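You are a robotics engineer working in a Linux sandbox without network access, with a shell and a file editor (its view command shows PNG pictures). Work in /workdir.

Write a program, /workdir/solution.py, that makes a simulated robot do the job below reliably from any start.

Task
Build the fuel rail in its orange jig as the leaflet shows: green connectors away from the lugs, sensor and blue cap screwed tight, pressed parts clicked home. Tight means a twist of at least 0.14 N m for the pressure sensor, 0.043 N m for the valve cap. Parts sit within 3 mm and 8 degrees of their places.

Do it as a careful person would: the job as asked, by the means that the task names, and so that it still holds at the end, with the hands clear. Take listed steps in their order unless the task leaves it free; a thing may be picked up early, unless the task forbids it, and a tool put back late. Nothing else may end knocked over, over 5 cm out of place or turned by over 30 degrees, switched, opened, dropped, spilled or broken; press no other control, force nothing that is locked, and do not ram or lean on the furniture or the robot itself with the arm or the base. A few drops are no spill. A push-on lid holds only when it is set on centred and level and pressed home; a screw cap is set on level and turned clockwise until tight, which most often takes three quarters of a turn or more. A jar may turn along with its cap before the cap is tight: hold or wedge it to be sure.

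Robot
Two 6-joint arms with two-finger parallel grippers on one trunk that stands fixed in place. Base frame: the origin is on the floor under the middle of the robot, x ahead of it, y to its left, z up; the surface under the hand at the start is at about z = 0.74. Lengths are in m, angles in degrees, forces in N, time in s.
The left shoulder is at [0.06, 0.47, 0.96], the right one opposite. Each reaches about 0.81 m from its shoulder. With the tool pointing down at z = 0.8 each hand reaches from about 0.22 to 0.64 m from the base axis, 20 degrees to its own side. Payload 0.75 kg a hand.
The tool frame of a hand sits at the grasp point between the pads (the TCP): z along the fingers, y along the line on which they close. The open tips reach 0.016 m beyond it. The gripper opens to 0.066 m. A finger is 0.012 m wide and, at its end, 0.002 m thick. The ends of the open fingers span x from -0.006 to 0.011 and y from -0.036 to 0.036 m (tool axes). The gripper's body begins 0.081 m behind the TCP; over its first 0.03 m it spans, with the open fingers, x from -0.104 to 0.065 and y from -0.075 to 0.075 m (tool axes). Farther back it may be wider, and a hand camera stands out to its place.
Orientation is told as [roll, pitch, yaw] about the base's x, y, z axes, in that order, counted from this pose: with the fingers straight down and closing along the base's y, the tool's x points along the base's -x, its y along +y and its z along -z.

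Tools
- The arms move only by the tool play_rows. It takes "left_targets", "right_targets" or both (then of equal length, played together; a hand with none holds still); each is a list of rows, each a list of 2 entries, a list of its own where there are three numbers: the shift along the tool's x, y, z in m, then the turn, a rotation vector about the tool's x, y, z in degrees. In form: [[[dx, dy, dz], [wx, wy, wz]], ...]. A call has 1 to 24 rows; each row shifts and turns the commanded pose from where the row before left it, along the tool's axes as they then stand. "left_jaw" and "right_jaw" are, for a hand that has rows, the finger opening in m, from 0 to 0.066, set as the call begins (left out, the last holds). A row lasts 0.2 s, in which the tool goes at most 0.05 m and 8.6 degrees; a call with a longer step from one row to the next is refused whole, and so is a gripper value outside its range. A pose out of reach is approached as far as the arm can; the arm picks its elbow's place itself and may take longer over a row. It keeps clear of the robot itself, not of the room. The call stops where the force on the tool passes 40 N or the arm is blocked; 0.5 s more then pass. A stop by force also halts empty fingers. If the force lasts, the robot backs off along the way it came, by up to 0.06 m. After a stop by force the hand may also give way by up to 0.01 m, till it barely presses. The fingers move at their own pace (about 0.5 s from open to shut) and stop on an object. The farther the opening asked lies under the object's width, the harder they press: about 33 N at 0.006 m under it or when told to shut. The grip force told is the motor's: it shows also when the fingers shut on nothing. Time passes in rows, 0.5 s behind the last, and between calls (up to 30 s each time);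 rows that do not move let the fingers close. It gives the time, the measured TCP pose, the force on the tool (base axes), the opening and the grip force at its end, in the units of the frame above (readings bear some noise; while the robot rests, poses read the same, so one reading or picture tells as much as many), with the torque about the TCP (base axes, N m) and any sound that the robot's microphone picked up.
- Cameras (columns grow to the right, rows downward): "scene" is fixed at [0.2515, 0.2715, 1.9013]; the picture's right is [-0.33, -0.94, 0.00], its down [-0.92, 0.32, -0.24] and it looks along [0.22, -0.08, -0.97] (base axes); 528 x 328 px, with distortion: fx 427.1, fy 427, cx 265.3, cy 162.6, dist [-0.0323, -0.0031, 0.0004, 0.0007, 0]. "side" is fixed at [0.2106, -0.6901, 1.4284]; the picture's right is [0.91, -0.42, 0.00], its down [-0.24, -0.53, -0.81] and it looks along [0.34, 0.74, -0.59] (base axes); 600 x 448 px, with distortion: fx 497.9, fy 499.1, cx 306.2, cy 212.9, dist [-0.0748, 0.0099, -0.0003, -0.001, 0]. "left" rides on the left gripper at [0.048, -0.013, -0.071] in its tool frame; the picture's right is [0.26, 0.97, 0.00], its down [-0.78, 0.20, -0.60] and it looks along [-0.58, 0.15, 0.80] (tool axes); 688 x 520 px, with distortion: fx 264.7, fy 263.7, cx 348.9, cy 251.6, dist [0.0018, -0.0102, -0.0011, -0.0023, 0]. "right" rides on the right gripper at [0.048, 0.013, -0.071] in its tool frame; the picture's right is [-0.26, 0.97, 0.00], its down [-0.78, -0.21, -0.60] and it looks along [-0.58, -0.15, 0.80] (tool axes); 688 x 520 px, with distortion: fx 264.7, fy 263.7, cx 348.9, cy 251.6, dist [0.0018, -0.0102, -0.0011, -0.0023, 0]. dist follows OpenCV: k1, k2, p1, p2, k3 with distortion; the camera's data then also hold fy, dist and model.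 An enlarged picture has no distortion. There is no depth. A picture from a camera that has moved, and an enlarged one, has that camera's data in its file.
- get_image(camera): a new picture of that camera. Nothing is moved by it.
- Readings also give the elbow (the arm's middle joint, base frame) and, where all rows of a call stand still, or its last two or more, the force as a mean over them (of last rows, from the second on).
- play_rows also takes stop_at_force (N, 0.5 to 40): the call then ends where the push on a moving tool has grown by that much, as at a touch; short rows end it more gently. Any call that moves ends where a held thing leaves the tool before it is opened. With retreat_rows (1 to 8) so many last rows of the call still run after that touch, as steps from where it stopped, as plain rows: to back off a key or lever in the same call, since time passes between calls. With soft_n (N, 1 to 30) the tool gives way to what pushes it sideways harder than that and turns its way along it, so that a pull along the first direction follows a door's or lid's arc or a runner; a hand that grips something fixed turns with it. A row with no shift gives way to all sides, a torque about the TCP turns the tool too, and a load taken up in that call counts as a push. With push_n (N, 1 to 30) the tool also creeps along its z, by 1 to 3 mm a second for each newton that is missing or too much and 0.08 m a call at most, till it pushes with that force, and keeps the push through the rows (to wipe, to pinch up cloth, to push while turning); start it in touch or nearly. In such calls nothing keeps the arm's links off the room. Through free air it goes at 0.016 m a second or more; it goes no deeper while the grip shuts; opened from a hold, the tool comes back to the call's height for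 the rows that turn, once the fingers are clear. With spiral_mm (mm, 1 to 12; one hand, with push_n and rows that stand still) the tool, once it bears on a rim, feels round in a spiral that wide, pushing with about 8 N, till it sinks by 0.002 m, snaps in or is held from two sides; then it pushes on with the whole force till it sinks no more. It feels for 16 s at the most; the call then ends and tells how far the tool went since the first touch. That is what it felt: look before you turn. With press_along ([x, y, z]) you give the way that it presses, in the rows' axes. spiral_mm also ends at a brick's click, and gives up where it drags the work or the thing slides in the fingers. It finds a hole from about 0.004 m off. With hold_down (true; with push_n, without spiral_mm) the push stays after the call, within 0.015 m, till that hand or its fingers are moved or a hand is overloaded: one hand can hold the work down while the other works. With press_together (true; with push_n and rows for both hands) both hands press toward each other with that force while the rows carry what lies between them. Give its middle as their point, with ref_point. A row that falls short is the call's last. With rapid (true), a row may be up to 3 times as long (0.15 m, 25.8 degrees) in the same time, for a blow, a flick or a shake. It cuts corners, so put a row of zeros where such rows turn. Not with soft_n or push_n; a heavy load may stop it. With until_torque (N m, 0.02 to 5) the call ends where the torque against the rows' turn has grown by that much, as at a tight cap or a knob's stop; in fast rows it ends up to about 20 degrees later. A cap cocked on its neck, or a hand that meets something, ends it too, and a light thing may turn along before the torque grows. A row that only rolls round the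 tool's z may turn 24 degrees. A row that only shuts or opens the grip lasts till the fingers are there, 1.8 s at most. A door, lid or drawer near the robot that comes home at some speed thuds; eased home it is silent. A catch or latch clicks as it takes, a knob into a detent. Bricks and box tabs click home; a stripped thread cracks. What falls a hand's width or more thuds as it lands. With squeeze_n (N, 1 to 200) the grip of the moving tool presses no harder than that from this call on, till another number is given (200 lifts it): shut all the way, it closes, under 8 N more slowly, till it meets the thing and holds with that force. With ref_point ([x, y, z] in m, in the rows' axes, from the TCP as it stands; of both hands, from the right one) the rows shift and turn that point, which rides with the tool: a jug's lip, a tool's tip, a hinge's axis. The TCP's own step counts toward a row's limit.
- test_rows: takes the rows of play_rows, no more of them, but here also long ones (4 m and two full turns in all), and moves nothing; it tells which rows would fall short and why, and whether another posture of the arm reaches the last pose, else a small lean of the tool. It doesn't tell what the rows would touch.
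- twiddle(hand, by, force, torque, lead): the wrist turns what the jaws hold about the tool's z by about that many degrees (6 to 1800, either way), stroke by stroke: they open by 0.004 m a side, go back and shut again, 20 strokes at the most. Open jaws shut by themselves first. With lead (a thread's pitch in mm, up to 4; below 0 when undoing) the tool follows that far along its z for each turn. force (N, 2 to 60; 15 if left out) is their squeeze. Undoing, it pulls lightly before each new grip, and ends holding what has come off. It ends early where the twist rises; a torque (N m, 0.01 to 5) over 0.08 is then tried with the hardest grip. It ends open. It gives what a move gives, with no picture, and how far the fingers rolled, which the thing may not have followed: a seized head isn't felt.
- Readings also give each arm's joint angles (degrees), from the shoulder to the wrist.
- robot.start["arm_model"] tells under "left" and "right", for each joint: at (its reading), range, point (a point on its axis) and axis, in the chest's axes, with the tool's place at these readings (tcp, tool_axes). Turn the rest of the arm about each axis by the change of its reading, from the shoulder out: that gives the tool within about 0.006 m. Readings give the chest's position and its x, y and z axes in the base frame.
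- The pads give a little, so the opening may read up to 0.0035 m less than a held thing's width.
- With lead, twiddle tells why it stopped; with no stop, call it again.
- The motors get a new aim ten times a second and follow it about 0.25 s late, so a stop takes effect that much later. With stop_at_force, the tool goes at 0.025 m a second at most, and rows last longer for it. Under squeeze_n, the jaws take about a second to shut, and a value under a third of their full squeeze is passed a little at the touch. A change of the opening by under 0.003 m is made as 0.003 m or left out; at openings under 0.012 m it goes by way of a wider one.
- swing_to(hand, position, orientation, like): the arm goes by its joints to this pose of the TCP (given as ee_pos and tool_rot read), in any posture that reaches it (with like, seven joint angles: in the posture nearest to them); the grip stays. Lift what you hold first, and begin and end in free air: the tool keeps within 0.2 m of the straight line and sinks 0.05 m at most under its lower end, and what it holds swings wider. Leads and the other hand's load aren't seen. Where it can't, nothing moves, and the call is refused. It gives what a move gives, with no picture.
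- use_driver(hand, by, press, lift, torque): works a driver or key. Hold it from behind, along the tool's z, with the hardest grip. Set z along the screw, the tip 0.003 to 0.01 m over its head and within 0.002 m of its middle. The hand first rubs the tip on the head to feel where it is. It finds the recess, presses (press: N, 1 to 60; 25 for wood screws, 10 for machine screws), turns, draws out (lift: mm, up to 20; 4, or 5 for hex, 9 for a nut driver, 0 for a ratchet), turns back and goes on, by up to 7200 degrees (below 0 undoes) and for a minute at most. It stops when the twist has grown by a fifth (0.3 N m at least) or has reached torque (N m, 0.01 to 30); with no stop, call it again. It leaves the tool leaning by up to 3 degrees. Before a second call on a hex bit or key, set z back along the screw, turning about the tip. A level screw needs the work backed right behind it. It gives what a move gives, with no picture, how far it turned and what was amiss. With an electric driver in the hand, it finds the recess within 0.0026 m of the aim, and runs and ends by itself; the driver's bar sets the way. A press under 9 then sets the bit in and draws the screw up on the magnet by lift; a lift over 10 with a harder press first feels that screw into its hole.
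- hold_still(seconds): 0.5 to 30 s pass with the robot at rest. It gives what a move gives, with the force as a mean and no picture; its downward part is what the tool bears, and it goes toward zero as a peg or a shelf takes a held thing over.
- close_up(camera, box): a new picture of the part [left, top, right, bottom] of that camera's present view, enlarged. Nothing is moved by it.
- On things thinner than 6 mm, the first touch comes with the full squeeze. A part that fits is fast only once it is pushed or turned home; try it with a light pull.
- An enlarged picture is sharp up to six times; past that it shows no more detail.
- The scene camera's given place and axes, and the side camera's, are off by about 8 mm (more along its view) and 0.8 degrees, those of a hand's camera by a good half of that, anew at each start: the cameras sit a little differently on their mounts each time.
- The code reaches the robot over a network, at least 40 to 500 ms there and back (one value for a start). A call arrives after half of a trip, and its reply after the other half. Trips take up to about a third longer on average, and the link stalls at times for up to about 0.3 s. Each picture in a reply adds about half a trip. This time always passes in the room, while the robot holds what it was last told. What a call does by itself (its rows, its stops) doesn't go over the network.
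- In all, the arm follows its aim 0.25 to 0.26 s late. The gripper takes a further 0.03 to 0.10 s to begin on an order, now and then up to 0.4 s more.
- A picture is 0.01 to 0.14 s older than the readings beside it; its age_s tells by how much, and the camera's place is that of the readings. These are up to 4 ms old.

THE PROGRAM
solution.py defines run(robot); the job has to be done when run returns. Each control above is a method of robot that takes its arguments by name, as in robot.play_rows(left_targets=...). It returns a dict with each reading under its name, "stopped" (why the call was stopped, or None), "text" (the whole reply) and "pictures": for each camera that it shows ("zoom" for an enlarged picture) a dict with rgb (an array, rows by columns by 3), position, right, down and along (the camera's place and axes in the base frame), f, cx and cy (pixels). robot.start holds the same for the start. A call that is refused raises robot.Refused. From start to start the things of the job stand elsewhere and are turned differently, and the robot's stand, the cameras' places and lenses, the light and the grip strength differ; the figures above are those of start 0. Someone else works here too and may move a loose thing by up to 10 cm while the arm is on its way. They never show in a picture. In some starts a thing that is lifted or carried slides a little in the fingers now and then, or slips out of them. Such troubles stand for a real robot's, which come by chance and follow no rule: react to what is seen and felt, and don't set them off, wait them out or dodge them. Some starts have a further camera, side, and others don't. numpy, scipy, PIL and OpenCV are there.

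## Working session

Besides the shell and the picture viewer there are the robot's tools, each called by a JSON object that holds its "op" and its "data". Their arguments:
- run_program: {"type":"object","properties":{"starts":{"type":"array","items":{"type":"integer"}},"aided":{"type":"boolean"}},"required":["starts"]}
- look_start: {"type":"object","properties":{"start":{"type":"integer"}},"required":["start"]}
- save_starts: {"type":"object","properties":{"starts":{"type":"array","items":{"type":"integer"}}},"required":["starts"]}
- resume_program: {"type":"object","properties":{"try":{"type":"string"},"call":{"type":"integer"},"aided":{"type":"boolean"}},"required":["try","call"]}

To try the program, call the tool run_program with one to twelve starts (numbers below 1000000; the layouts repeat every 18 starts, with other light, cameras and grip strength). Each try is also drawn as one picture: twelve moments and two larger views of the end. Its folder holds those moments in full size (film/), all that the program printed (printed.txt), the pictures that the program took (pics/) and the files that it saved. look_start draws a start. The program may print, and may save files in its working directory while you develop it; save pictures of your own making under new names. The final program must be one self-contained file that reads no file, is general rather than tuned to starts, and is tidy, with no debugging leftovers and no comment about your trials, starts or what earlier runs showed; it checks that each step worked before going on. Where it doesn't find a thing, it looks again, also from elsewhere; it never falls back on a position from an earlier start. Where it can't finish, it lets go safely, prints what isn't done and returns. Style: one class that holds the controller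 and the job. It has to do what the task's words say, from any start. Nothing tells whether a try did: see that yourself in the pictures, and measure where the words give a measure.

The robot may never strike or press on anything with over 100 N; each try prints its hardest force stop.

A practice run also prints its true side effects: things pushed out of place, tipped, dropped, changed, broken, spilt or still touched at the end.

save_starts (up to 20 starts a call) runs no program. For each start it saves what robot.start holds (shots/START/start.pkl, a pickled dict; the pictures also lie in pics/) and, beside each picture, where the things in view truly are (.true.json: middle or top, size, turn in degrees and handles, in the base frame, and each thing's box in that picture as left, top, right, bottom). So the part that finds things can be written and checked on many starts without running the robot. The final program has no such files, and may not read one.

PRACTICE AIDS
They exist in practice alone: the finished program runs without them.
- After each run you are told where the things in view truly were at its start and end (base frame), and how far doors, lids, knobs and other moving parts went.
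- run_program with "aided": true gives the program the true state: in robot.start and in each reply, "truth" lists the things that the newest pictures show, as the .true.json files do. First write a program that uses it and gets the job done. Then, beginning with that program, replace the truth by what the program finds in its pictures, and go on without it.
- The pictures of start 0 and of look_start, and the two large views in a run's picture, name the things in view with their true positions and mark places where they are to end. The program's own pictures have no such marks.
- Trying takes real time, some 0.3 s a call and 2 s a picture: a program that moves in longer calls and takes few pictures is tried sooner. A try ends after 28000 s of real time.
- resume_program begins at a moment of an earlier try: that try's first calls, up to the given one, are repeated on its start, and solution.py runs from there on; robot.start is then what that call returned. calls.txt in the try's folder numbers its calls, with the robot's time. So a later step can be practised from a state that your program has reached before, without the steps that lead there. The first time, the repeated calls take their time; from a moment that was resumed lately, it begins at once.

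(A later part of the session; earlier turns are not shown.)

```bash
cd /workdir; cat src/a_base.py src/b_shapes.py
```

```text
"""Builds the fuel rail in its jig.

The hand cameras do all the seeing: drawings of the parts are fitted to the edges in their pictures.
The jig serves as the gauge that both arms are calibrated against, and as the frame of the work:
x runs along the rail to the inlet, y towards the lugs, z up from the table.
Lengths are in mm, angles in radians unless named as degrees; a pose is a 4 x 4 matrix.
"""
from contextlib import contextmanager, suppress
from functools import cache
from itertools import product
from types import SimpleNamespace as Record

import cv2
import numpy as np
from scipy.spatial import ConvexHull
from scipy.spatial.transform import Rotation

DEG = np.pi / 180


# ---------------------------------------------------------------- poses

def unit(v):
    return v / np.maximum(np.linalg.norm(v, axis=-1, keepdims=True), 1e-12)


def shift(x=0.0, y=0.0, z=0.0):
    """A pure translation, or a stack of them."""
    offset = np.stack(np.broadcast_arrays(x, y, z), -1)
    pose = np.broadcast_to(np.eye(4), offset.shape[:-1] + (4, 4)).copy()
    pose[..., :3, 3] = offset
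    return pose


def turn(axis, angle):
    """A rotation about axis 'x', 'y' or 'z', or a stack of them."""
    i, j = {'x': (1, 2), 'y': (2, 0), 'z': (0, 1)}[axis]
    pose = np.broadcast_to(np.eye(4), np.shape(angle) + (4, 4)).copy()
    pose[..., i, i] = pose[..., j, j] = np.cos(angle)
    pose[..., j, i] = np.sin(angle)
    pose[..., i, j] = -pose[..., j, i]
    return pose


def frame(rotation, position):
    pose = np.eye(4)
    pose[:3, :3], pose[:3, 3] = rotation, position
    return pose


def inverse(pose):
    return np.linalg.inv(pose)


def nudge(step):
    """The pose that a shift and a rotation vector (six numbers) stand for."""
    return frame(Rotation.from_rotvec(step[3:]).as_matrix(), step[:3])


def difference(a, b):
    """The shift and rotation vector that lead from pose a to pose b, in the axes of a."""
    step = inverse(a) @ b
    return np.r_[step[:3, 3], Rotation.from_matrix(step[:3, :3]).as_rotvec()]


def carried(pose, points):
    return np.asarray(points) @ pose[:3, :3].T + pose[:3, 3]


def adjoint(pose):
    """Takes a small motion given in the frame `pose` to the frame that `pose` is given in."""
    rotation = pose[:3, :3]
    return np.block([[rotation, np.cross(pose[:3, 3], rotation.T).T], [np.zeros((3, 3)), rotation]])


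def scatter(lengths, degrees):
    """The covariance of a pose with these standard deviations along and about its axes."""
    return np.diag(np.r_[np.broadcast_to(lengths, 3), np.broadcast_to(degrees, 3) * DEG] ** 2)


def slant(pose):
    """The angle between the z axis of a pose and the vertical."""
    return np.arccos(np.clip(pose[..., 2, 2], -1, 1))


def heading(pose):
    """The angle at which the x axis of a pose points, seen from above."""
    return np.arctan2(pose[1, 0], pose[0, 0])


def apart(a, b, length, degrees):
    """Whether two poses of a part differ by more than so much, in place or in the direction of its axis."""
    return np.linalg.norm(a[:3, 3] - b[:3, 3]) > length or a[:3, 2] @ b[:3, 2] < np.cos(degrees * DEG)


def hand_turns(rng, count, lean):
    """Random orientations of a hand that points down, leaning by so many degrees at most."""
    tilt, towards, yaw = rng.uniform((0, -np.pi, -np.pi), (lean * DEG, np.pi, np.pi), (count, 3)).T
    return turn('z', towards) @ turn('x', tilt) @ turn('z', yaw) @ frame(FINGERS_DOWN, 0)


FINGERS_DOWN = np.diag([-1.0, 1.0, -1.0])
SPINS = turn('z', np.arange(24) * 15 * DEG)


# ---------------------------------------------------------------- the arm

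SIDES = {'left': -1.0, 'right': 1.0}
TABLE_HEIGHT = 740.0
UPPER_ARM, FOREARM, HAND = np.array([60.0, 0.0, 300.0]), 300.0, 199.7
CRANK = np.arctan2(UPPER_ARM[0], UPPER_ARM[2])
LEAST_BEND = 21 * DEG
JOINT_LIMITS = np.array([[-150, -60, 30, -150, 12, -168], [150, 70.5, 150, 150, 122, 168]]) * DEG
JOINT_STIFFNESS = np.array([150, 260, 380, 58, 130, 10]) * 1000.0
SHOULDER_LIFTS = 9.55


def links(side, q):
    """The frames of the six joints and of the tool, seen from the shoulder."""
    q = np.moveaxis(q, -1, 0)
    waist = turn('z', side * q[0])
    shoulder = waist @ turn('y', q[1])
    elbow = shoulder @ shift(*UPPER_ARM) @ turn('y', q[2])
    forearm = elbow @ shift(z=FOREARM) @ turn('z', side * q[3])
    wrist = forearm @ turn('y', q[4])
    flange = wrist @ turn('z', side * q[5])
    return np.array([waist, shoulder, elbow, forearm, wrist, flange, flange @ shift(z=HAND)])


def joint_axes(side, frames):
    return frames[np.arange(6), :3, [2, 1, 1, 2, 1, 2]] * np.array([side, 1, 1, side, 1, side])[:, None]


def jacobian(side, frames, point):
    """How a point that rides with the tool moves and turns with each joint."""
    axes = joint_axes(side, frames)
    return np.vstack([np.cross(axes, point - frames[:6, :3, 3]).T, axes.T])


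def weight_torques(side, q):
    """The torque, in N m, that the arm's own weight puts on each joint."""
    frames = links(side, q)
    axes, torques = joint_axes(side, frames), np.zeros(6)
    for link, mass, centre in ((1, 0.8, (42, 0, 210)), (2, 0.7, (0, 0, 150)), (5, 0.6, (-15, 0, 80))):
        levers = carried(frames[link], centre) - frames[:link + 1, :3, 3]
        torques[:link + 1] += (axes[:link + 1] * np.cross(levers, [0, 0, -0.00981 * mass])).sum(1)
    return torques


def shoulder_load(q, weight):
    """The torque, in N m, on the shoulder from the arm's own weight and from one in the hand."""
    _, shoulder, elbow, forearm, wrist, _ = np.moveaxis(q, -1, 0)
    dip = shoulder + elbow
    hand = np.cos(wrist) * np.sin(dip) + np.sin(wrist) * np.cos(forearm) * np.cos(dip)
    return ((5.58 + 0.306 * weight) * np.sin(shoulder + CRANK) + (2.8 + 0.3 * weight) * np.sin(dip) +
            (0.47 + 0.21 * weight) * hand)


def joints_for(side, poses):
    """Joint angles for tool poses seen from the shoulder, and whether the arm is long enough."""
    wrist = poses[..., :3, 3] - HAND * poses[..., :3, 2]
    radius, upper = np.hypot(wrist[..., 0], wrist[..., 1]), np.linalg.norm(UPPER_ARM)
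    cosine = (radius ** 2 + wrist[..., 2] ** 2 - upper ** 2 - FOREARM ** 2) / (2 * upper * FOREARM)
    bend = np.arccos(np.clip(cosine, -1, np.cos(LEAST_BEND)))
    rise = np.arctan2(radius, wrist[..., 2]) - np.arctan2(FOREARM * np.sin(bend), upper + FOREARM * np.cos(bend))
    waist = np.arctan2(wrist[..., 1], wrist[..., 0])
    rest = turn('y', -rise - bend) @ turn('z', -waist) @ poses
    q = [side * waist, rise - CRANK, bend + CRANK, side * np.arctan2(rest[..., 1, 2], rest[..., 0, 2]),
         slant(rest), side * np.arctan2(rest[..., 2, 1], -rest[..., 2, 0])]
    return np.stack(q, -1), cosine <= np.cos(LEAST_BEND)


def strain(q):
    """How near to its limits an arm is; with the elbow stretched, friction also reads as a large force."""
    _, shoulder, elbow, forearm, wrist, roll = np.moveaxis(q / DEG, -1, 0)
    excesses = ((shoulder - 69.5) / 0.7, (56 - elbow) / 12, (38 - elbow) / 2, (abs(wrist - 68) - 38) / 17)
    return (np.maximum(excesses, 0) ** 2).sum(0) + (forearm / 100) ** 2 + (roll / 160) ** 6


# ---------------------------------------------------------------- drawings

METAL, PALE, BLACK, ORANGE, RED, AMBER, YELLOW, BRASS, GREEN, BLUE = range(10)
BACKDROP = -1


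def solid(corners, paint, step=3.0, foot=False):
    """A convex piece. Each crease sample holds: point, tangent, and for both faces normal, way in and paint."""
    corners = np.array(corners, float)
    hull = ConvexHull(corners)
    normals, middles = hull.equations[:, :3], corners[hull.simplices].mean(1)
    creases = []
    for a, neighbours in enumerate(hull.neighbors):
        for k, b in enumerate(neighbours):
            start, end = corners[np.delete(hull.simplices[a], k)]
            on_floor = max(start[2], end[2]) < corners[:, 2].min() + 1e-6
            if b < a or normals[a] @ normals[b] > 0.999 or (on_floor and not foot):
                continue
            count, tangent = round(np.linalg.norm(end - start) / step), unit(end - start)
            ways = [unit(way - tangent * (way @ tangent)) for way in middles[[a, b]] - start]
            creases += [np.r_[start + (i + 0.5) / count * (end - start), tangent, normals[a], normals[b],
                              ways[0], ways[1], paint, paint] for i in range(count)]
    planes = np.unique(hull.equations.round(6), axis=0)
    return Record(creases=creases, bands=[], cones=[], planes=[planes], hulls=[corners])


def turned(profile, x=0.0, y=0.0, step=2.0, opaque=True):
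    """A round piece from its profile of (radius, height[, paint from here on]), drawn up the outside."""
    knots = np.array([knot[:2] for knot in profile], float)
    paints = []
    for knot in profile:
        paints.append(knot[2] if len(knot) > 2 else paints[-1])
    ways = unit(np.diff(knots, axis=0))
    creases, bands, cones, hulls = [], [], [], []
    for k in range(1, len(knots) - 1):
        (radius, z), before, after = knots[k], ways[k - 1], ways[k]
        count = max(10, int(2 * np.pi * radius / step))
        for angle in (np.arange(count) + 0.37 * k) * 2 * np.pi / count:
            c, s = np.cos(angle), np.sin(angle)
            flat = np.array([(before[1], -before[0]), (after[1], -after[0]), -before, after])
            creases.append(np.r_[x + radius * c, y + radius * s, z, -s, c, 0,
                                 (flat[:, [0, 0, 1]] * [c, s, 1]).ravel(), paints[k - 1], paints[k]])
    around = np.arange(12) * np.pi / 6
    for low, high, way, paint in zip(knots, knots[1:], ways, paints):
        count = int(np.linalg.norm(high - low) / step * 1.5 + 0.3) if way[1] > 0.3 else 0
        bands += [np.r_[x, y, low + (i + 0.5) / count * (high - low), way, paint] for i in range(count)]
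        cones.append(np.r_[x, y, low, high - low])
        if way[1] > 0.3:
            rims = [np.c_[x + r * np.cos(around), y + r * np.sin(around), np.full(12, z)]
                    for r, z in np.linspace(low, high, 2 + int(abs(high - low)[0] / 1.5))]
            hulls += [np.vstack(pair) for pair in zip(rims, rims[1:])]
    return Record(creases=creases, bands=bands, cones=cones * opaque, planes=[], hulls=hulls * opaque)


def bulk(corners):
    """A piece that is only in the way; its edges aren't looked for."""
    return Record(creases=[], bands=[], cones=[], planes=[], hulls=[np.array(corners, float)])


def block(x0, x1, y0, y1, z0, z1, chamfer=0.0):
    corners = []
    for x, dx in ((x0, chamfer), (x1, -chamfer)):
        for y, dy in ((y0, chamfer), (y1, -chamfer)):
            corners += [(u, v, z) for u, v in ((x + dx, y), (x, y + dy)) for z in (z0, z1 - chamfer)]
            corners.append((x + dx, y + dy, z1))
    return np.unique(corners, axis=0)


def plate(x, y, half_x, half_y, radius, z0, z1):
    return [(x + sx * (half_x - radius + radius * np.cos(a)), y + sy * (half_y - radius + radius * np.sin(a)), z)
            for sx in (1, -1) for sy in (1, -1) for a in np.arange(4) * np.pi / 6 for z in (z0, z1)]


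def hexagon(x, y, flats, z0, z1, phase=0.0):
    return [(x + flats / 3 ** 0.5 * np.cos(a), y + flats / 3 ** 0.5 * np.sin(a), z)
            for a in np.arange(6) * np.pi / 3 + phase for z in (z0, z1)]


def drawing(*pieces):
    """Pieces joined to one drawing."""
    def stack(name, width):
        return np.array([row for piece in pieces for row in getattr(piece, name)]).reshape(-1, width)

    planes = [group for piece in pieces for group in piece.planes]
    hulls = [hull for piece in pieces for hull in piece.hulls]
    corners = np.vstack(hulls)
    middle = (corners.min(0) + corners.max(0)) / 2
    return Record(creases=stack('creases', 20), bands=stack('bands', 7), cones=stack('cones', 6),
                  planes=np.vstack(planes + [np.zeros((0, 4))]), firsts=np.cumsum([0] + list(map(len, planes)))[:-1],
                  hulls=hulls, corners=corners, skin=np.vstack([corners, stack('creases', 20)[::4, :3]]), middle=middle,
                  radius=np.linalg.norm(corners - middle, axis=1).max())


def distance_from(hulls, points):
    """About how far points lie outside a set of convex hulls."""
    return np.min([(points @ planes[:, :3].T + planes[:, 3]).max(-1)
                   for planes in (np.unique(ConvexHull(hull).equations.round(4), axis=0) for hull in hulls)], axis=0)


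def hidden(shape, points, eye):
    """Which points the drawing hides from the eye."""
    sight, covered = eye - points, np.zeros(len(points), bool)
    if len(shape.planes):
        slope = sight @ shape.planes[:, :3].T
        entering = slope < -1e-9
        crossing = -(points @ shape.planes[:, :3].T + shape.planes[:, 3]) / np.where(abs(slope) < 1e-9, 1e-9, slope)
        enter = np.maximum.reduceat(np.where(entering, crossing, 0), shape.firsts, 1)
        leave = np.minimum.reduceat(np.where(entering, 1, crossing), shape.firsts, 1)
        covered |= (np.maximum(enter, 0) < np.minimum(leave, 1)).any(1)
    if len(shape.cones):
        x, y, r, z, dr, dz = shape.cones.T
        climb = np.where(abs(sight[:, 2:]) < 1e-4, 1e-4, sight[:, 2:])
        t0, dt = (z - points[:, 2:]) / climb, dz / climb
        ax, ay = points[:, :1] + t0 * sight[:, :1] - x, points[:, 1:2] + t0 * sight[:, 1:2] - y
        bx, by = dt * sight[:, :1], dt * sight[:, 1:2]
        a, b = bx * bx + by * by - dr * dr + 1e-12, ax * bx + ay * by - r * dr
        square = b * b - a * (ax * ax + ay * ay - r * r)
        for sign in (1, -1):
            s = (sign * np.sqrt(np.maximum(square, 0)) - b) / a
            covered |= ((square > 0) & (s >= 0) & (s <= 1) & (t0 + s * dt > 0) & (t0 + s * dt < 1)).any(1)
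    return covered


def outline(shape, eye):
    """The edges facing the eye, as rows of point, tangent, way across, outward way, paint before and after."""
    c = shape.creases
    sight = unit(eye - c[:, :3])
    first, second = (c[:, 6:9] * sight).sum(1) > 0.02, (c[:, 9:12] * sight).sum(1) > 0.02
    across = c[:, 15:18] * second[:, None] - c[:, 12:15] * first[:, None]
    across[second & ~first] *= -1
    rows = [np.c_[c[:, :6], across, unit(c[:, 6:9] + c[:, 9:12]), np.where(first, c[:, 18], c[:, 19]),
                  np.where(first & second, c[:, 19], BACKDROP)][first | second]]
    x, y, r, z, dr, dz, paint = shape.bands.T
    grazing = (r - dr / dz * (z - eye[2])) / np.maximum(np.hypot(eye[0] - x, eye[1] - y), 1e-6)
    for sign in (1, -1):
        angle = np.arctan2(eye[1] - y, eye[0] - x) + sign * np.arccos(np.clip(grazing, -1, 1))
        cos, sin = np.cos(angle), np.sin(angle)
        normal = np.c_[dz * cos, dz * sin, -dr]
        rows.append(np.c_[x + r * cos, y + r * sin, z, dr * cos, dr * sin, dz, normal, normal,
                          paint, np.full(len(x), BACKDROP)][abs(grazing) < 0.97])
    return np.vstack(rows)


# ---------------------------------------------------------------- the things of the job

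RAIL_SEAT = shift(z=26.0)
HOLDER_X, HOLDER_Y, HOLDER_TOP = 290.0, 65.0, 20.0
HOLDER_HOLES = [(side * HOLDER_X, HOLDER_Y + (k - 1.5) * 58, radius)
                for side, radii in ((-1, [7.1] * 4), (1, [6.6, 6.2, 5.5, 5.5])) for k, radius in enumerate(radii)]
CUPS, LUG_HOLE = (-139.5, -46.5, 46.5, 139.5), 26.0
ORANGE_BLOCKS = [(-18, 18, -22, 22)] + [box for s in (1, -1) for box in (
    (93 * s - 14, 93 * s + 14, -12, 41), (165 * s - 18, 165 * s + 18, -22, 22))]


def fixture_drawing():
    """The jig and the two strips of holes beside it."""
    pieces = [solid(plate(0, 9, 215, 49, 6, 0, 8), PALE, 8)]
    pieces += [solid(block(*box, 8, 26, 2.7), ORANGE, 5, foot=True) for box in ORANGE_BLOCKS]
    for s in (1, -1):
        cheek = ((12.5, 26), (22, 26), (22, 39), (15.5, 39), (12.5, 34.2))
        pieces += [solid([(165 * s + x, side * y, z) for x in (-12, 12) for y, z in cheek], ORANGE, 4)
                   for side in (1, -1)]
        stop = ((190.5, 8), (200, 8), (200, 39), (193.5, 39), (190.5, 34.2))
        pieces.append(solid([(s * x, y, z) for y in (-14, 14) for x, z in stop], ORANGE, 4, foot=True))
        pieces.append(solid(plate(s * HOLDER_X, HOLDER_Y, 26, 122, 7, 0, 6), PALE, 9))
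        pieces.append(solid(plate(s * HOLDER_X, HOLDER_Y, 15, 102.6, 1.5, 6, HOLDER_TOP), PALE, 9))
        pieces += [bulk(hexagon(206.5 * s, 9 + y, 10, 8, 13)) for y in (-40, 40)]
        pieces += [bulk(hexagon(s * HOLDER_X + x, HOLDER_Y + y, 10, 6, 11)) for x in (-17, 17) for y in (-112, 112)]
    pieces += [turned([(r + 1, HOLDER_TOP, PALE), (r, HOLDER_TOP), (r - 0.1, HOLDER_TOP - 1)], x, y, opaque=False)
               for x, y, r in HOLDER_HOLES]
    return drawing(*pieces)


def rail_drawing():
    def boss(x, radius, top, mouth, bore):
        return turned([(radius + 1, 18, METAL), (radius, 18), (radius, top - 0.6), (radius - 0.6, top),
                       (mouth, top), (bore, top - mouth + bore), (bore, 18)], x, step=2.5)

    pieces = [solid(block(-190, 190, -12, 12, 0, 18, 2.8), METAL, 5)]
    pieces += [boss(x, 10.1, 32, 8.5, 6.9) for x in CUPS] + [boss(0, 11, 28, 7.4, 6.1), boss(93, 9.4, 28, 7.2, 5.8)]
    for x in (-93, 93):
        pieces.append(solid(plate(x, 22, 12, 17, 3, 0, 10), METAL))
        pieces.append(turned([(7.2, 10, METAL), (6.2, 10), (5.2, 9), (5.2, 8)], x, LUG_HOLE, opaque=False))
    pieces.append(turned([(4, 18, METAL), (4, 41.2), (5.2, 42.4), (4, 43.6), (4, 56.5), (3, 58), (0, 58)], 179))
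    pieces.append(solid(hexagon(-93, 0, 13, 18, 27, 30 * DEG), BRASS, foot=True))
    pieces.append(turned([(3.9, 27, BRASS), (3.9, 35.2), (3.1, 36), (0, 36)], -93))
    return drawing(*pieces)


def injector_drawing():
    """O-ring end at the origin, connector towards -y."""
    half = block(-8, 8, -6.05, 6.05, 0, 11.05, 1.85)
    connector = carried(shift(z=34.3) @ turn('x', 114.3 * DEG) @ shift(z=16.5), np.vstack([half, -half]))
    body = [(0, 0, METAL), (5.2, 0), (6.6, 1.8), (6.6, 3.6, BLUE), (6.6, 5.6, METAL), (6.6, 11, BLACK), (8.35, 11),
            (8.35, 45), (7.8, 45, METAL), (7.8, 55), (4.7, 55), (4.7, 77.1), (3.5, 78.3), (0, 78.3)]
    return drawing(turned(body), solid(connector, GREEN, 2, foot=True))


def sensor_drawing():
    top = [(8.5, 20.2, BRASS), (8.5, 21.6), (10.85, 21.6), (10.85, 25.7), (9.05, 27.5), (8.3, 27.5, BLACK), (8.3, 44),
           (7.3, 45), (0, 45)]
    return drawing(turned([(0, 0, BRASS), (4.55, 0), (5.55, 1.9), (5.55, 9.8)]), turned(top),
                   solid(hexagon(0, 0, 24, 10.7, 19.3) + hexagon(0, 0, 22.2, 9.8, 20.2), BRASS, 2, foot=True))


def cap_drawing(radius, height, bore, paint):
    return drawing(turned([(bore, 3, paint), (bore, 0.4), (radius, 0.4), (radius, height - 1), (radius - 1, height),
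                           (0, height)], step=1.5))


FIXTURE = fixture_drawing()
DRAWINGS = {
    'rail': rail_drawing(),
    'injector': injector_drawing(),
    'sensor': sensor_drawing(),
    'ring': drawing(turned([(5.2, 1.5, AMBER), (5.2, 0.5), (10.5, 0.5), (10.5, 9.5), (10, 10), (6.2, 10), (5.2, 9),
                            (5.2, 1.5)], step=1.5)),
    'nozzle cap': cap_drawing(7.4, 18, 5.2, YELLOW),
    'inlet cap': cap_drawing(7.45, 18, 5.0, RED),
    'valve cap': cap_drawing(7.15, 16, 4.6, BLUE),
    'bush': drawing(turned([(0, 0, BLACK), (3.9, 0), (4.9, 1.2), (4.9, 8), (8.9, 8), (8.9, 21.4), (8.2, 22.1),
                            (5.05, 22.1, METAL), (3.1, 22.1, BLACK), (0, 22.1)], step=1.5)),
    'damper': drawing(turned([(0, 0.2, METAL), (4.6, 0.2), (5.5, 1.4), (5.5, 10), (9.1, 10), (16, 14, PALE),
                              (16, 27.2, METAL), (12, 32.1, PALE), (0, 32.1)])),
}

# What gives a part away: a paint, where on the part it is, its least area, and the (tilt, spin) degrees it rests in.
ANY_WAY = ((0, 0), (90, 0), (180, 0))
MARKS = {
    'rail': (BRASS, (-93, 0, 27), 30, ((0, 0),)),
    'injector': (GREEN, (0, -17, 26), 60, ((80, 0), (94, 0), (80, 180), (94, 180), (88, -40), (88, -140))),
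    'sensor': (BRASS, (0, 0, 15), 120, ((88, 0), (100, 0), (88, 30), (100, 30), (55, 0), (0, 0), (180, 0))),
    'ring': (AMBER, (0, 0, 6), 90, ((0, 0), (90, 0))),
    'nozzle cap': (YELLOW, (0, 0, 9), 80, ANY_WAY),
    'inlet cap': (RED, (0, 0, 9), 80, ANY_WAY),
    'valve cap': (BLUE, (0, 0, 8), 70, ANY_WAY),
    'bush': (BLACK, (0, 0, 13), 110, ANY_WAY),
    'damper': (METAL, (0, 0, 19), 150, (*ANY_WAY, (51, 0), (129, 0))),
}

# Sections of a finger in the tool frame: z, x from, x to, inner face beyond half the opening, thickness.
FINGER = np.array([(15.8, -1.5, 8.5, 0.1, 1.6), (-24.6, -15.7, 16.4, 3.9, 15.6), (-45, -27, 28, 5, 23),
                   (-66, -31, 31, 5, 23)])
TIP, PAD_X = FINGER[0, 0], 3.5
HAND_BLOCKS = [(-42, 42, -75, 75, -125, -72), (-104, -30, -26, 26, -135, -81), (30, 66, -28, 28, -95, -62),
               (-36, 36, -36, 36, -235, -120)]


def finger_corners(side, opening, sections=FINGER):
    return np.array([(x, side * (opening / 2 + inner + depth), z) for z, x0, x1, inner, thickness in sections
                     for x in (x0, x1) for depth in (0, thickness)])


def fingertip_drawing(opening):
    """The front part of both fingers, with the window in their inner faces."""
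    pieces = []
    for side in (1, -1):
        pieces.append(solid(finger_corners(side, opening, FINGER[:2]), BLACK, 1.0))
        apex = np.array([3.0, side * (opening / 2 + 2.1), -5.7])
        window = []
        for x in (6.8, -6.1):
            way = np.array([x, side * (opening / 2 + 3.85), -24.6]) - apex
            window += [np.r_[apex + t * way, unit(way), 0, -side, 0, 0, -side, 0, -1, 0, 0, 1, 0, 0, BLACK, BLACK]
                       for t in np.linspace(0.05, 0.95, 18)]
        pieces.append(Record(creases=window, bands=[], cones=[], planes=[], hulls=[]))
    return drawing(*pieces)


def skin(x0, x1, y0, y1, z0, z1, step):
    """Points on the faces of a box."""
    grid = np.stack(np.meshgrid(*[np.linspace(a, b, int(np.ceil((b - a) / step)) + 1)
                                  for a, b in ((x0, x1), (y0, y1), (z0, z1))]), -1).reshape(-1, 3)
    return grid[((grid == (x0, y0, z0)) | (grid == (x1, y1, z1))).any(1)]


def finger_skin():
    """Points on the finger at +y of a shut hand."""
    layers = []
    for z in np.r_[np.arange(TIP, -10, -2.5), np.arange(-12, -67, -6)]:
        x0, x1, inner, thickness = [np.interp(-z, -FINGER[:, 0], column) for column in FINGER.T[1:]]
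        layers.append(skin(x0, x1, inner, inner + thickness, z, z, 4 if z > -10 else 8))
    return np.vstack(layers)


FINGER_SKIN = finger_skin()
HAND_SKIN = np.vstack([skin(*box, 16) for box in HAND_BLOCKS])


def fingers(opening):
    return np.vstack([(FINGER_SKIN + [0, opening / 2, 0]) * [1, side, 1] for side in (1, -1)])


def hand_hulls(opening):
    return [block(*box) for box in HAND_BLOCKS] + [finger_corners(side, opening, FINGER[k:k + 2])
                                                   for side in (1, -1) for k in range(len(FINGER) - 1)]


# Where a part may be gripped: the height on its axis, its width there, the end that is held, and the drawback.
# A hold that is neither by the top nor by the foot only serves to move the part to a better place.
TOP, FOOT, NEITHER = range(3)
HOLDS = {
    'rail': ((26, 22, TOP, 0),),
    'injector': ((50.5, 15.6, TOP, 0), (12.5, 16.7, FOOT, 0), (61, 9.4, TOP, 3)),
    'sensor': ((35, 16.6, TOP, 0), (15, 27.7, FOOT, 0), (2, 11.1, FOOT, 0.5)),
    'ring': ((6.3, 21, TOP, 0),),
    'nozzle cap': ((10, 14.8, TOP, 0), (16, 14.8, TOP, 1), (2, 14.8, FOOT, 1)),
    'inlet cap': ((10, 14.9, TOP, 0), (16, 14.9, TOP, 1), (2, 14.9, FOOT, 1)),
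    'valve cap': ((9, 14.3, TOP, 0), (14.5, 14.3, TOP, 1), (1.5, 14.3, FOOT, 1)),
    'bush': ((16.5, 17.8, TOP, 0), (20.3, 17.8, TOP, 1), (-0.3, 9.8, FOOT, 0), (5.5, 9.8, FOOT, 0)),
    'damper': ((21, 32, TOP, 0), (3, 11, FOOT, 0)),
}
# How deep in the hand the held spot lies, how much wider than the part the fingers come down, and the drawback.
BITES = ((11.3, 9, 0), (13.8, 5.5, 1))


def ways_to_hold(kind):
    """Each hold with a bite and the part's lean in the hand; short parts can also be taken from end to end."""
    leans = np.arange(-50, 51, 5) if kind == 'rail' else np.r_[-170:181:10, -135, -125, -55, -45, -35, 35, 45, 55, 125, 135]
    for hold, bite, lean in product(HOLDS[kind], BITES, leans * DEG):
        yield hold, bite, lean, turn('y', lean) @ turn('x', np.pi)
    length = DRAWINGS[kind].corners[:, 2].max()
    for bite, lean in product(BITES * (kind not in ('rail', 'injector', 'ring')), (90 * DEG, -90 * DEG)):
        yield (length / 2, length, NEITHER, 1), bite, lean, turn('x', lean)


@cache
def grasps_of(kind):
    """Every grasp that keeps the fingers off the rest of a part; the poses are the part's in the tool frame."""
    near = [hull for hull in DRAWINGS[kind].hulls if abs(hull[:, 0]).min() < 40 or np.ptp(hull[:, 0]) > 80]
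    rows = []
    for (height, width, end, drawback), (depth, gap, shallow), lean, attitude in ways_to_hold(kind):
        points = np.vstack([fingers(width + 2), fingers(width + gap)])
        points = points[points[:, 2] > -30]
        poses = shift(PAD_X, 0, depth) @ attitude @ SPINS @ shift(z=-height)
        tried = poses if kind in ('rail', 'injector') else poses[:1]
        free = distance_from(near, (points - tried[:, None, :3, 3]) @ tried[:, :3, :3]).min(1) > 0.2
        rows += [(pose, (width, width + gap), width, width + gap, depth, end, lean, drawback + shallow)
                 for pose in poses[np.broadcast_to(free, len(poses))]]
    names = ('poses', 'spans', 'widths', 'openings', 'depths', 'ends', 'leans', 'drawbacks')
    return Record(**dict(zip(names, map(np.array, zip(*rows)))))


def levelled(kind, pose):
    """A round part looks the same however it is spun: this spins one that lies so that its y axis is level."""
    lying = kind not in ('rail', 'injector', 'sensor') and abs(pose[2, 2]) < 0.9
    return pose @ turn('z', lying * np.arctan2(pose[2, 1], pose[2, 0]))
```

```bash
cd /workdir; cat src/d_control.py
```

```text
# ---------------------------------------------------------------- controller and job

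PICTURE = np.array([688.0, 520.0])
MAP_CORNER, MAP_SIZE = np.array([-1000, -700]), (1500, 2000)
ARM_DOUBT = np.r_[60, 60, 8, np.array([0.5, 0.5, 4, 2, 1, 1, 4, 3, 4]) * DEG, 0.5, 0.4, 0.7, np.array([0.3] * 3) * DEG]
POSE_NOISE = scatter(0.3, 0.08)
SAG = np.array([0, 0.225, 0.13, 1.0, 0.6, 1.0]) * DEG
FRICTION = np.array([0.15, 0.7, 0.33, 0.25, 0.25, 0.25]) * DEG
OPEN = 66.0
WEIGHTS = {'rail': 4.0}
SQUEEZES = {'ring': 1.5}
PUSHES = {'rail': 9, 'valve cap': 7, 'sensor': 7, 'ring': 7, 'nozzle cap': 7}
PITCHES = {'valve cap': 1.2, 'sensor': 1.5}
KEYED, LYING, LAID = ('rail', 'injector'), ('injector', 'sensor', 'bush'), ('rail', 'ring', 'nozzle cap')
HANDING, SETTING = 2.5, 3.5
RIM = 1.3
SLIP_TWIST, SENSOR_TWIST = 0.06, 0.26
HEXAGON_HEIGHT, HEXAGON_OPENING = 17.0, 36.0
BUSH_HEAD = (9.0, 14.0)
COUNTS = {'injector': 4, 'ring': 4, 'nozzle cap': 4, 'bush': 2}
FAINT, LIKELY, SURE, PLAIN, CLEAR = 0.33, 0.45, 0.55, 0.62, 0.73
SPIN_TRIALS = {'sensor': (0, 15, -15, 30), 'injector': (0, 12, -12, 24, -24, 36, -36, 48, -48)}


def leaflet():
    """The steps in their order: what goes where, how far it has to go in, and the drawing and pose of its host."""
    def step(kind, host, x, y, entry, seat):
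        return Record(kind=kind, host=host, seat=host[1] @ shift(x, y, seat), depth=entry - seat,
                      cant=None, part=None, done=False)

    rail = DRAWINGS['rail'], RAIL_SEAT
    injectors = [step('injector', rail, x, 0, 32, 21) for x in CUPS]
    nozzles = [(DRAWINGS['injector'], injector.seat) for injector in injectors]
    return [step('rail', (FIXTURE, np.eye(4)), 0, 0, 39, 26), step('inlet cap', rail, 179, 0, 58, 43),
            step('damper', rail, 93, 0, 28, 17.5), step('valve cap', rail, -93, 0, 36, 28.4),
            step('sensor', rail, 0, 0, 28, 19.6), *[step('bush', rail, x, LUG_HOLE, 10, 2.8) for x in (-93, 93)], *injectors,
            *[step('ring', nozzle, 0, 0, 78.3, 55) for nozzle in nozzles],
            *[step('nozzle cap', nozzle, 0, 0, 78.3, 65) for nozzle in nozzles]]


class FuelRailJob:
    """Calibrates both arms on the jig, finds the parts and builds them in, in the leaflet's order."""

    def __init__(self, robot):
        self.robot, self.reading = robot, robot.start
        self.rng = np.random.default_rng(0)
        self.base = shift(z=-TABLE_HEIGHT)
        self.fixed, self.barred, self.bare = [], np.zeros(MAP_SIZE, np.uint8), np.zeros((400, 215), bool)
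        self.parts = [Record(kind=kind, drawing=shape, weight=WEIGHTS.get(kind, 0.2), pose=None)
                      for kind, shape in DRAWINGS.items() for _ in range(COUNTS.get(kind, 1))]
        self.steps, self.maps, self.clicked, self.rail_heading = leaflet(), {}, False, None
        self.arms = [self.new_arm(name, side) for name, side in SIDES.items()]

    # ------------------------------------------------------------ readings and calibration

    def new_arm(self, name, side):
        shoulder = shift(*np.round(np.array(self.reading['chest position']) * 1000) + [60, -470 * side, 0])
        arm = Record(name=name, side=side, shoulder=shoulder, errors=np.zeros(18), doubt=np.diag(ARM_DOUBT ** 2),
                     sightings=[], bias=np.zeros((2, 6)), grey=np.full(3, 128.0), held=None, jaw=OPEN, pinned=False,
                     setbacks=[])
        self.read(arm)
        arm.command = arm.told
        arm.camera = arm.told_camera = inverse(shoulder @ links(side, arm.q)[-1]) @ \
            self.camera_pose(self.reading['pictures'][name])
        return arm

    @staticmethod
    def camera_pose(picture):
        axes = Rotation.from_matrix(np.c_[picture['right'], picture['down'], picture['along']]).as_matrix()
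        return frame(axes, np.array(picture['position']) * 1000)

    def read(self, arm):
        """Takes the newest readings; the tool's pose is told more finely than the joints, so both are used."""
        name = arm.name
        rotation = Rotation.from_euler('xyz', self.reading[name + '_tool_rot'], degrees=True).as_matrix()
        arm.told = frame(rotation @ FINGERS_DOWN, np.array(self.reading[name + '_ee_pos']) * 1000)
        q = np.delete(self.reading[name + '_joint angles'], 2) * DEG
        frames = arm.shoulder @ links(arm.side, q)
        weights = np.repeat([0.0075, 1], 3)
        slopes = adjoint(frame(frames[-1, :3, :3].T, 0)) @ jacobian(arm.side, frames, frames[-1, :3, 3])
        arm.q = q + np.linalg.lstsq(np.vstack([slopes * weights[:, None], np.eye(6)]),
                                    np.r_[difference(frames[-1], arm.told) * weights, np.zeros(6)], rcond=None)[0]
        arm.opening = self.reading[name + '_grip_width'] * 1000

    def call(self, control, **arguments):
        self.reading = getattr(self.robot, control)(**arguments)
        self.clicked |= any(line.startswith('heard') and ('snap' in line or 'click' in line)
                            for line in self.reading['text'].splitlines())
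        for arm in self.arms:
            self.read(arm)
        return self.reading

    def frames(self, arm, q):
        """The true frames of the joints and the tool at these joint readings."""
        frames = self.base @ arm.shoulder @ nudge(arm.errors[:6]) @ links(arm.side, q + arm.errors[6:12])
        frames[-1] = frames[-1] @ nudge(arm.errors[12:])
        return frames

    def pose(self, arm, q=None):
        return self.frames(arm, arm.q if q is None else q)[-1]

    def shoulder(self, arm):
        return self.frames(arm, arm.q)[0, :3, 3]

    def joints(self, arm, poses):
        """The joint readings that truly bring the tool to these poses, and whether the arm can take them."""
        root = self.base @ arm.shoulder @ nudge(arm.errors[:6])
        q, reached = joints_for(arm.side, inverse(root) @ poses @ inverse(nudge(arm.errors[12:])))
        q = q - arm.errors[6:12]
        return q, reached & ((q > JOINT_LIMITS[0]) & (q < JOINT_LIMITS[1])).all(-1)

    def camera_slopes(self, arm, q):
        """The camera's pose, and how it changes with each of the arm's errors."""
        frames = self.frames(arm, q)
        camera = frames[-1] @ arm.camera
        slopes = np.c_[adjoint(inverse(camera) @ self.base @ arm.shoulder @ nudge(arm.errors[:6])),
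                       adjoint(frame(camera[:3, :3].T, 0)) @ jacobian(arm.side, frames, camera[:3, 3]),
                       adjoint(inverse(arm.camera))]
        return camera, slopes

    def calibrate(self, arm, rounds):
        """Fits the arm's errors to all its sightings of the jig, trusting those less that stand out."""
        for _ in range(rounds):
            normal, pull = np.diag(ARM_DOUBT ** -2.0), -arm.errors / ARM_DOUBT ** 2
            for sighting in arm.sightings:
                camera, slopes = self.camera_slopes(arm, sighting.q)
                miss = difference(camera, sighting.camera)
                weight = sighting.weight / (1 + (rounds == 1) * miss @ sighting.weight @ miss / 30)
                normal += slopes.T @ weight @ slopes
                pull += slopes.T @ weight @ miss
            arm.doubt = np.linalg.inv(normal)
            arm.errors = arm.errors + arm.doubt @ pull

    # ------------------------------------------------------------ pictures

    def picture(self, arm, points=None, zoom=1.0, middle=PICTURE / 2):
        """A view from the arm's camera, enlarged round a pixel, or round points of the world as far as they fit."""
        if points is not None:
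            in_camera = carried(inverse(self.pose(arm) @ arm.camera), np.reshape(points, (-1, 3)))
            pixels = project(self.lenses[arm.name], in_camera)
            middle = (pixels.min(0) + pixels.max(0)) / 2
            zoom = np.clip((PICTURE / (np.ptp(pixels, axis=0) + 1)).min(), 1, zoom)
        corner = np.clip(middle - PICTURE / zoom / 2, 0, PICTURE - PICTURE / zoom)
        box = np.r_[corner, corner + PICTURE / zoom].round().tolist()
        return self.view_of(arm, self.robot.close_up(camera=arm.name, box=box)['pictures']['zoom'])

    def view_of(self, arm, shot):
        tool = inverse(arm.shoulder) @ self.camera_pose(shot) @ inverse(arm.told_camera)
        view = Record(arm=arm, q=joints_for(arm.side, tool)[0], opening=arm.opening, focal=shot['f'],
                      centre=np.array([shot['cx'], shot['cy']]), masked=np.ones(shot['rgb'].shape[:2], np.uint8))
        view.pose = self.pose(arm, view.q) @ arm.camera
        view.masked[4:-4, 4:-4] = 0
        for side in (1, -1):
            for k in range(len(FINGER) - 1):
                corners = carried(inverse(arm.camera), finger_corners(side, arm.opening, FINGER[k:k + 2]))
                fill(view.masked, project(view, corners), 1)
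        view.masked = cv2.dilate(view.masked, np.ones((7, 7), np.uint8))
        pixels = np.argwhere(view.masked[::12, ::12] == 0) * 12
        spots = on_level(view, pixels[:, ::-1], 0.0)
        on_table = (self.heights(spots, 20) == 0) & self.on_bench(spots)
        view.balanced = on_table.sum() > 150
        if view.balanced:
            arm.grey = np.median(shot['rgb'][tuple(pixels[on_table].T)], axis=0) + 1.0
        view.tones = tones_of(shot['rgb'], arm.grey)
        return view

    def on_bench(self, points, margin=0.0):
        x, y, _ = np.moveaxis(carried(inverse(self.base), points), -1, 0)
        return (x > 200 + margin) & (x < 820 - margin) & (abs(y) < 690 - margin)

    def find_camera(self, arm):
        """Finds where the camera sits on its hand from the fingers' edges at three openings."""
        shots = []
        for opening in (OPEN, 45.0, 24.0):
            self.grip(arm, opening)
            view = self.picture(arm, carried(self.pose(arm), (0, 0, 5)), 2.2)
            view.masked[4:-4, 4:-4] = 0
            shots.append((view, fingertip_drawing(arm.opening)))
        doubt, best = scatter(3.5, 0.5), None
        to_camera = adjoint(inverse(arm.told_camera))
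        for view, fingers in shots[:2] * 2:
            view.pose = arm.told_camera
            at_middle = adjoint(shift(*-fingers.middle) @ arm.told_camera)
            pose = search(view, fingers, np.eye(4), at_middle @ doubt @ at_middle.T, self.rng)
            fits = []
            for other, drawn in shots:
                other.pose = arm.told_camera
                at_middle = adjoint(shift(*-drawn.middle) @ arm.told_camera)
                fits.append(refine([other], drawn, pose, at_middle @ scatter(3.5, 0.3) @ at_middle.T,
                                   (5, 3, 2, 1.5, 1.2), expected=np.eye(4)))
            score = np.mean([fit.score for fit in fits])
            if best is None or score > best.score:
                evidence = sum(fit.evidence for fit in fits) + to_camera.T @ np.linalg.inv(doubt) @ to_camera * 1e-3
                step = np.linalg.solve(evidence, sum(fit.evidence @ difference(pose, fit.pose) for fit in fits))
                best = Record(score=score, pose=pose @ nudge(step))
            if best.score > 0.7:
                break
        arm.camera = inverse(best.pose) @ arm.told_camera
        return best.score

    def sight_jig(self, view, doubt=None):
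        """Looks for the jig in a view; where it is found, the view's pose and the arm's calibration are mended."""
        arm = view.arm
        view.pose, slopes = self.camera_slopes(arm, view.q)
        to_middle = adjoint(shift(*-FIXTURE.middle) @ view.pose)
        if doubt is None:
            doubt = to_middle @ (slopes @ arm.doubt @ slopes.T + 4 * POSE_NOISE) @ to_middle.T
        blockers = self.blockers()
        for attempt in range(3):
            start = np.eye(4)
            if attempt or np.trace(doubt[:3, :3]) > 3:
                start = search(view, FIXTURE, start, doubt * (1 + attempt), self.rng, blockers)
            fit = refine([view], FIXTURE, start, doubt * 9, (2, 1.5, 1, 1, 0.8), blockers, np.eye(4))
            if fit.count < 60:
                break
            if fit.score > 0.66:
                view.pose = inverse(fit.pose) @ view.pose
                to_camera = adjoint(view.pose)
                doubt = np.linalg.inv(to_camera.T @ fit.evidence @ to_camera + np.linalg.inv(scatter(50, 10)))
                arm.sightings.append(Record(q=view.q, camera=view.pose, weight=np.linalg.inv(doubt + POSE_NOISE)))
                self.calibrate(arm, 3 if len(arm.sightings) < 5 else 1)
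                return True
        return False

    # ------------------------------------------------------------ room to move

    def blockers(self, but=None):
        return [(part.drawing, part.pose) for part in self.parts if part is not but and part.pose is not None]

    def heights(self, points, margin, but=None):
        """The height of the highest thing within a margin of each point."""
        things = self.fixed + self.blockers(but)
        state = b''.join(pose.round(1).tobytes() for _, pose in things)
        if state not in self.maps:
            heights = self.barred.copy()
            hulls = [carried(pose, hull) for shape, pose in things for hull in shape.hulls]
            for hull in sorted(hulls, key=lambda corners: corners[:, 2].max()):
                fill(heights, hull[:, :2] - MAP_CORNER, int(np.clip(hull[:, 2].max().round(), 0, 255)))
            self.maps = dict(list(self.maps.items())[-1:] + [(state, {0: heights})])
        maps = self.maps[state]
        if margin not in maps:
            maps[margin] = cv2.dilate(maps[0], disc(margin) if margin < 8 else square(2 * margin + 1))
        cells = np.clip((points[..., :2] - MAP_CORNER).round().astype(int), 0, np.array(MAP_SIZE[::-1]) - 1)
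        return maps[margin][cells[..., 1], cells[..., 0]]

    def headroom(self, poses, points, margin, but=None, floor=0):
        """How high the lowest of some points that ride with the tool stays over what lies under it."""
        spots = points @ np.swapaxes(poses[..., :3, :3], -1, -2) + poses[..., None, :3, 3]
        heights = self.heights(spots, margin, but)
        return (spots[..., 2] - np.where(heights == 255, 330, np.maximum(heights, floor, dtype=float))).min(-1)

    @contextmanager
    def as_built(self, steps):
        """For the while, the parts of these steps count as standing in their seats."""
        fixed, self.fixed = self.fixed, self.fixed + [(DRAWINGS[step.kind], step.seat) for step in steps]
        yield
        self.fixed = fixed

    def riders(self, arm):
        """Points on the hand and on what it holds."""
        points = [fingers(max(arm.jaw, arm.opening))[::3], HAND_SKIN[::2]]
        if arm.held:
            points.append(carried(arm.held.in_hand, arm.held.drawing.skin))
        return np.vstack(points)

    # ------------------------------------------------------------ motion

    def yielding(self, arm, q, force, point):
        """How far the joints give under a force at a point of the tool frame."""
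        frames = self.frames(arm, q)
        return jacobian(arm.side, frames, carried(frames[-1], point))[:3].T @ force / JOINT_STIFFNESS

    def lag(self, arm, q, way):
        """How far the joints stay off their aim after moving one way (1, -1) or while they rest (0)."""
        sag = SAG * weight_torques(arm.side, q)
        if arm.held:
            sag = sag + self.yielding(arm, q, (0, 0, -arm.held.weight), arm.held.in_hand[:3, 3])
        return sag - way * (FRICTION + [0, 0.3, 0, 0, 0, 0] * abs(sag)) + arm.bias[0] + way * arm.bias[1]

    def send(self, arm, aims, **options):
        """Plays joint aims as rows; tells whether they ran through."""
        poses, last = [], arm.command
        for aim in aims:
            pose = arm.shoulder @ links(arm.side, aim)[-1]
            step = difference(last, pose)
            count = int(max(np.linalg.norm(step[:3]) / 49, np.linalg.norm(step[3:]) / (8.5 * DEG))) + 1
            poses += [last @ nudge(step * (k + 1) / count) for k in range(count)]
            last = pose
        for batch in np.array_split(poses, (len(poses) + 23) // 24):
            steps = [difference(a, b) for a, b in zip([arm.command, *batch], batch)]
            rows = [[(step[:3] / 1000).tolist(), (step[3:] / DEG).tolist()] for step in steps]
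            reply = self.call('play_rows', **{arm.name + '_targets': rows, arm.name + '_jaw': arm.jaw / 1000},
                              **options)
            arm.command = batch[-1]
            if reply['stopped'] or np.linalg.norm(arm.command[:3, 3] - arm.told[:3, 3]) > 45:
                arm.command = arm.told
                self.anchor(arm)
                return False
        return True

    def anchor(self, arm):
        """Orders the arm to where it is: this takes off any push, and makes its commanded pose known anew."""
        aim = arm.q - self.lag(arm, arm.q, 0)
        pose = arm.shoulder @ links(arm.side, aim)[-1]
        angles = Rotation.from_matrix(pose[:3, :3] @ FINGERS_DOWN).as_euler('xyz', degrees=True)
        with suppress(self.robot.Refused):
            self.call('swing_to', hand=arm.name, position=(pose[:3, 3] / 1000).tolist(), orientation=angles.tolist(),
                      like=np.insert(aim / DEG, 2, 0).tolist())
            arm.command = pose

    def overloaded(self, arm, q):
        return arm.held is not None and shoulder_load(q, arm.held.weight) > SHOULDER_LIFTS + 0.2

    def spared(self, arm, path):
        """Far out, the shoulder holds a heavy load but can't raise it: there the elbow has to make the height."""
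        eased = [arm.q]
        for q in path:
            if q[1] < eased[-1][1] and self.overloaded(arm, eased[-1]):
                wanted, held = self.frames(arm, q), np.r_[q[0], eased[-1][1], q[2:]]
                for _ in range(4):
                    elbow, wrist = self.frames(arm, held)[[2, 4], :3, 3]
                    held[2] += (wrist[2] - wanted[4, 2, 3]) / np.linalg.norm((wrist - elbow)[:2])
                    held[2] = max(held[2], JOINT_LIMITS[0, 2] + 8 * DEG)
                q = self.joints(arm, shift(*(self.frames(arm, held)[4, :3, 3] - wanted[4, :3, 3])) @ wanted[-1])[0]
                q[1] = held[1]
            eased.append(q)
        return eased[1:]

    def aims(self, arm, path, push=0.0):
        """Aims that lead each joint along a path by its friction, and press the fingertips down; the last way too."""
        aims, way = [], np.zeros(6)
        for last, q in zip([arm.q, *path], path):
            way = np.clip(way + (q - last) / (0.03 * DEG), -1, 1)
            aims.append(q - self.lag(arm, q, way) + self.yielding(arm, q, (0, 0, -push), (PAD_X, 0, TIP)))
        return aims, way

    def drive(self, arm, path, exact=False):
        """Takes the joints along a path, and leaves them where they don't creep."""
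        if exact:
            self.anchor(arm)
        path = self.spared(arm, path)
        (aims, way), last = self.aims(arm, path), path[-1]
        moved = abs(last - arm.q) > 0.25 * DEG
        arrived = self.send(arm, aims + aims[-1:] * (2 if exact else 1) + [last - self.lag(arm, last, 0)])
        if arrived and exact:
            miss = np.clip(arm.q - last, -0.4 * DEG, 0.4 * DEG) * moved
            arm.bias = np.clip(arm.bias + 0.1 * np.array([miss, miss * way]), -0.2 * DEG, 0.2 * DEG)
        return arrived

    def straight(self, arm, start, goal, step):
        """The joint path along a straight line of the tool."""
        way = difference(start, goal)
        count = int(max(np.linalg.norm(way[:3]) / step, np.linalg.norm(way[3:]) / (min(step / 4, 7) * DEG))) + 1
        return list(self.joints(arm, np.array([start @ nudge(way * (k + 1) / count) for k in range(count)]))[0])

    def move(self, arm, goal, step=20.0, exact=False):
        return self.drive(arm, self.straight(arm, self.pose(arm), goal, step), exact)

    def crossing(self, arm, start, goal, count):
        """The joint path from one pose to another; the rail is kept level on it, by turning about the wrist."""
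        path = np.linspace(*self.joints(arm, np.array([start, goal]))[0], count + 1)
        if not arm.held or arm.held.kind != 'rail':
            return list(path)
        wrists, in_hand = self.pose(arm, path) @ shift(z=-HAND), arm.held.in_hand[:3, :3]
        angles = Rotation.from_matrix(wrists[:, :3, :3] @ in_hand).as_euler('ZYX')
        angles[:, 1:] = np.linspace(angles[0, 1:], angles[-1, 1:], count + 1)
        wrists[:, :3, :3] = Rotation.from_euler('ZYX', angles).as_matrix() @ in_hand.T
        return list(self.joints(arm, wrists @ shift(z=HAND))[0])

    def route(self, arm, goal):
        """The joint path up, across as low as is safe, and down to a pose, and how much headroom it lacks."""
        start, riders = self.pose(arm), self.riders(arm)
        level, lack = min(start[2, 3], goal[2, 3]), 0.0
        pace, floor = (0.6, 0) if arm.held and arm.held.kind == 'rail' else (1.0, 25)
        for _ in range(8):
            level += np.clip(lack + 2, 8, 60) * (lack > 0)
            tops = [shift(z=max(level - pose[2, 3], 0)) @ pose for pose in (start, goal)]
            probes = self.pose(arm, np.array(self.spared(arm, self.crossing(arm, *tops, 20))))
            steps = np.array([difference(u, v) for u, v in zip(probes, probes[1:])])
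            length = np.linalg.norm(steps[:, :3], axis=1).sum()
            lack = min(22, 8 + length / 8) - self.headroom(probes, riders, 20, floor=floor * (length > 150)).min()
            if lack <= 0:
                break
        turning, rise = np.linalg.norm(steps[:, 3:], axis=1).sum(), arm.q[1] - self.joints(arm, goal)[0][1]
        count = int(max(length / 42, turning / (7.8 * DEG), rise / (4.5 * DEG)) / pace) + 1
        path = self.straight(arm, start, tops[0], 35 * pace) if tops[0][2, 3] > start[2, 3] else []
        path += self.crossing(arm, *tops, count)[1:]
        if tops[1][2, 3] > goal[2, 3]:
            path += self.straight(arm, tops[1], goal, 30 * pace)
        before = path[-2] if len(path) > 1 else arm.q
        return path[:-1] + [0.75 * path[-1] + 0.25 * before, path[-1]], lack

    def tucked(self, arm, shoulder):
        """The path to a pose with the shoulder at this angle and under little load, in which the rail lies level."""
        count, part = 60000, arm.held
        waist, elbow, yaw, roll = self.rng.uniform((20, 40, -180, -14), (80, 115, 180, 14), (count, 4)).T * DEG
        wrists = self.pose(arm, np.c_[waist, np.full(count, shoulder), elbow, np.zeros((count, 3))]) @ shift(z=-HAND)
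        poses = turn('z', yaw) @ turn('x', roll) @ inverse(part.in_hand)
        poses[:, :3, 3] = wrists[:, :3, 3] + HAND * poses[:, :3, 2]
        q, usable = self.joints(arm, poses)
        loads = shoulder_load(q, part.weight) - SHOULDER_LIFTS
        usable &= (loads < 0.2) & (poses[:, 2, 3] > 40) & (poses[:, 2, 3] < 180)
        for end in (-190, 190):
            usable &= self.on_bench((poses @ part.in_hand @ shift(x=end))[:, :3, 3], -20)
        costs = 6 * np.maximum(loads + 0.5, 0) + abs(roll) + abs(q - arm.q) @ (1, 0, 0, 0.3, 0, 0.5) + strain(q) / 2
        rows = np.flatnonzero(usable)[np.argsort(costs[usable])[:3000]]
        rows = rows[self.headroom(poses[rows], self.riders(arm)[::2], 20) > 12]
        routes = (self.route(arm, pose) for pose in poses[np.r_[rows[:20], rows[20::20]][:60]])
        return next((path for path, lack in routes if lack < 8 and np.max(path, axis=0)[4] < JOINT_LIMITS[1, 4]), None)

    def relieve(self, arm):
        """Swings the rail away from the back of the bench, draws it in under the forearm, and so raises the shoulder."""
        self.drive(arm, self.route(arm, self.pose(arm, np.r_[max(arm.q[0], 56 * DEG), arm.q[1:]]))[0])
        for shoulder in (arm.q[1], 28 * DEG):
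            path = None if self.slipped(arm) else self.tucked(arm, shoulder)
            if path is None or not self.drive(arm, path):
                return

    def travel(self, arm, goal, exact=False, alone=True):
        """Goes to a pose after the other arm has made room; a stop by the joints' friction is tried again."""
        if alone:
            self.park(self.other(arm))
        for _ in range(4):
            if self.overloaded(arm, arm.q) and self.joints(arm, goal)[0][1] < arm.q[1] - 1.5 * DEG:
                self.relieve(arm)
                arm.pinned = self.overloaded(arm, arm.q)
            elif self.drive(arm, self.route(arm, goal)[0], exact):
                return not self.slipped(arm)
            if self.slipped(arm):
                break
        return False

    def grip(self, arm, opening, **options):
        arm.jaw = opening
        still = [[[0, 0, 0], [0, 0, 0]]]
        self.call('play_rows', **{arm.name + '_targets': still, arm.name + '_jaw': opening / 1000}, **options)

    def park(self, arm):
        pose = self.base @ frame(FINGERS_DOWN, (250, -600 * arm.side, TABLE_HEIGHT + 270))
        if np.linalg.norm(self.pose(arm)[:3, 3] - pose[:3, 3]) > 40:
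            self.travel(arm, pose, alone=False)

    def other(self, arm):
        return self.arms[arm is self.arms[0]]

    def facing(self, arm, point, distance, turns, aside=-0.12):
        """Tool poses, turned as given, from which the camera sees a point just past the fingertips."""
        poses = np.array(turns)
        poses[..., :3, 3] = point - poses[..., :3, :3] @ (arm.camera[:3, 3] + distance * unit(np.array([aside, 0, 1])))
        return poses
```

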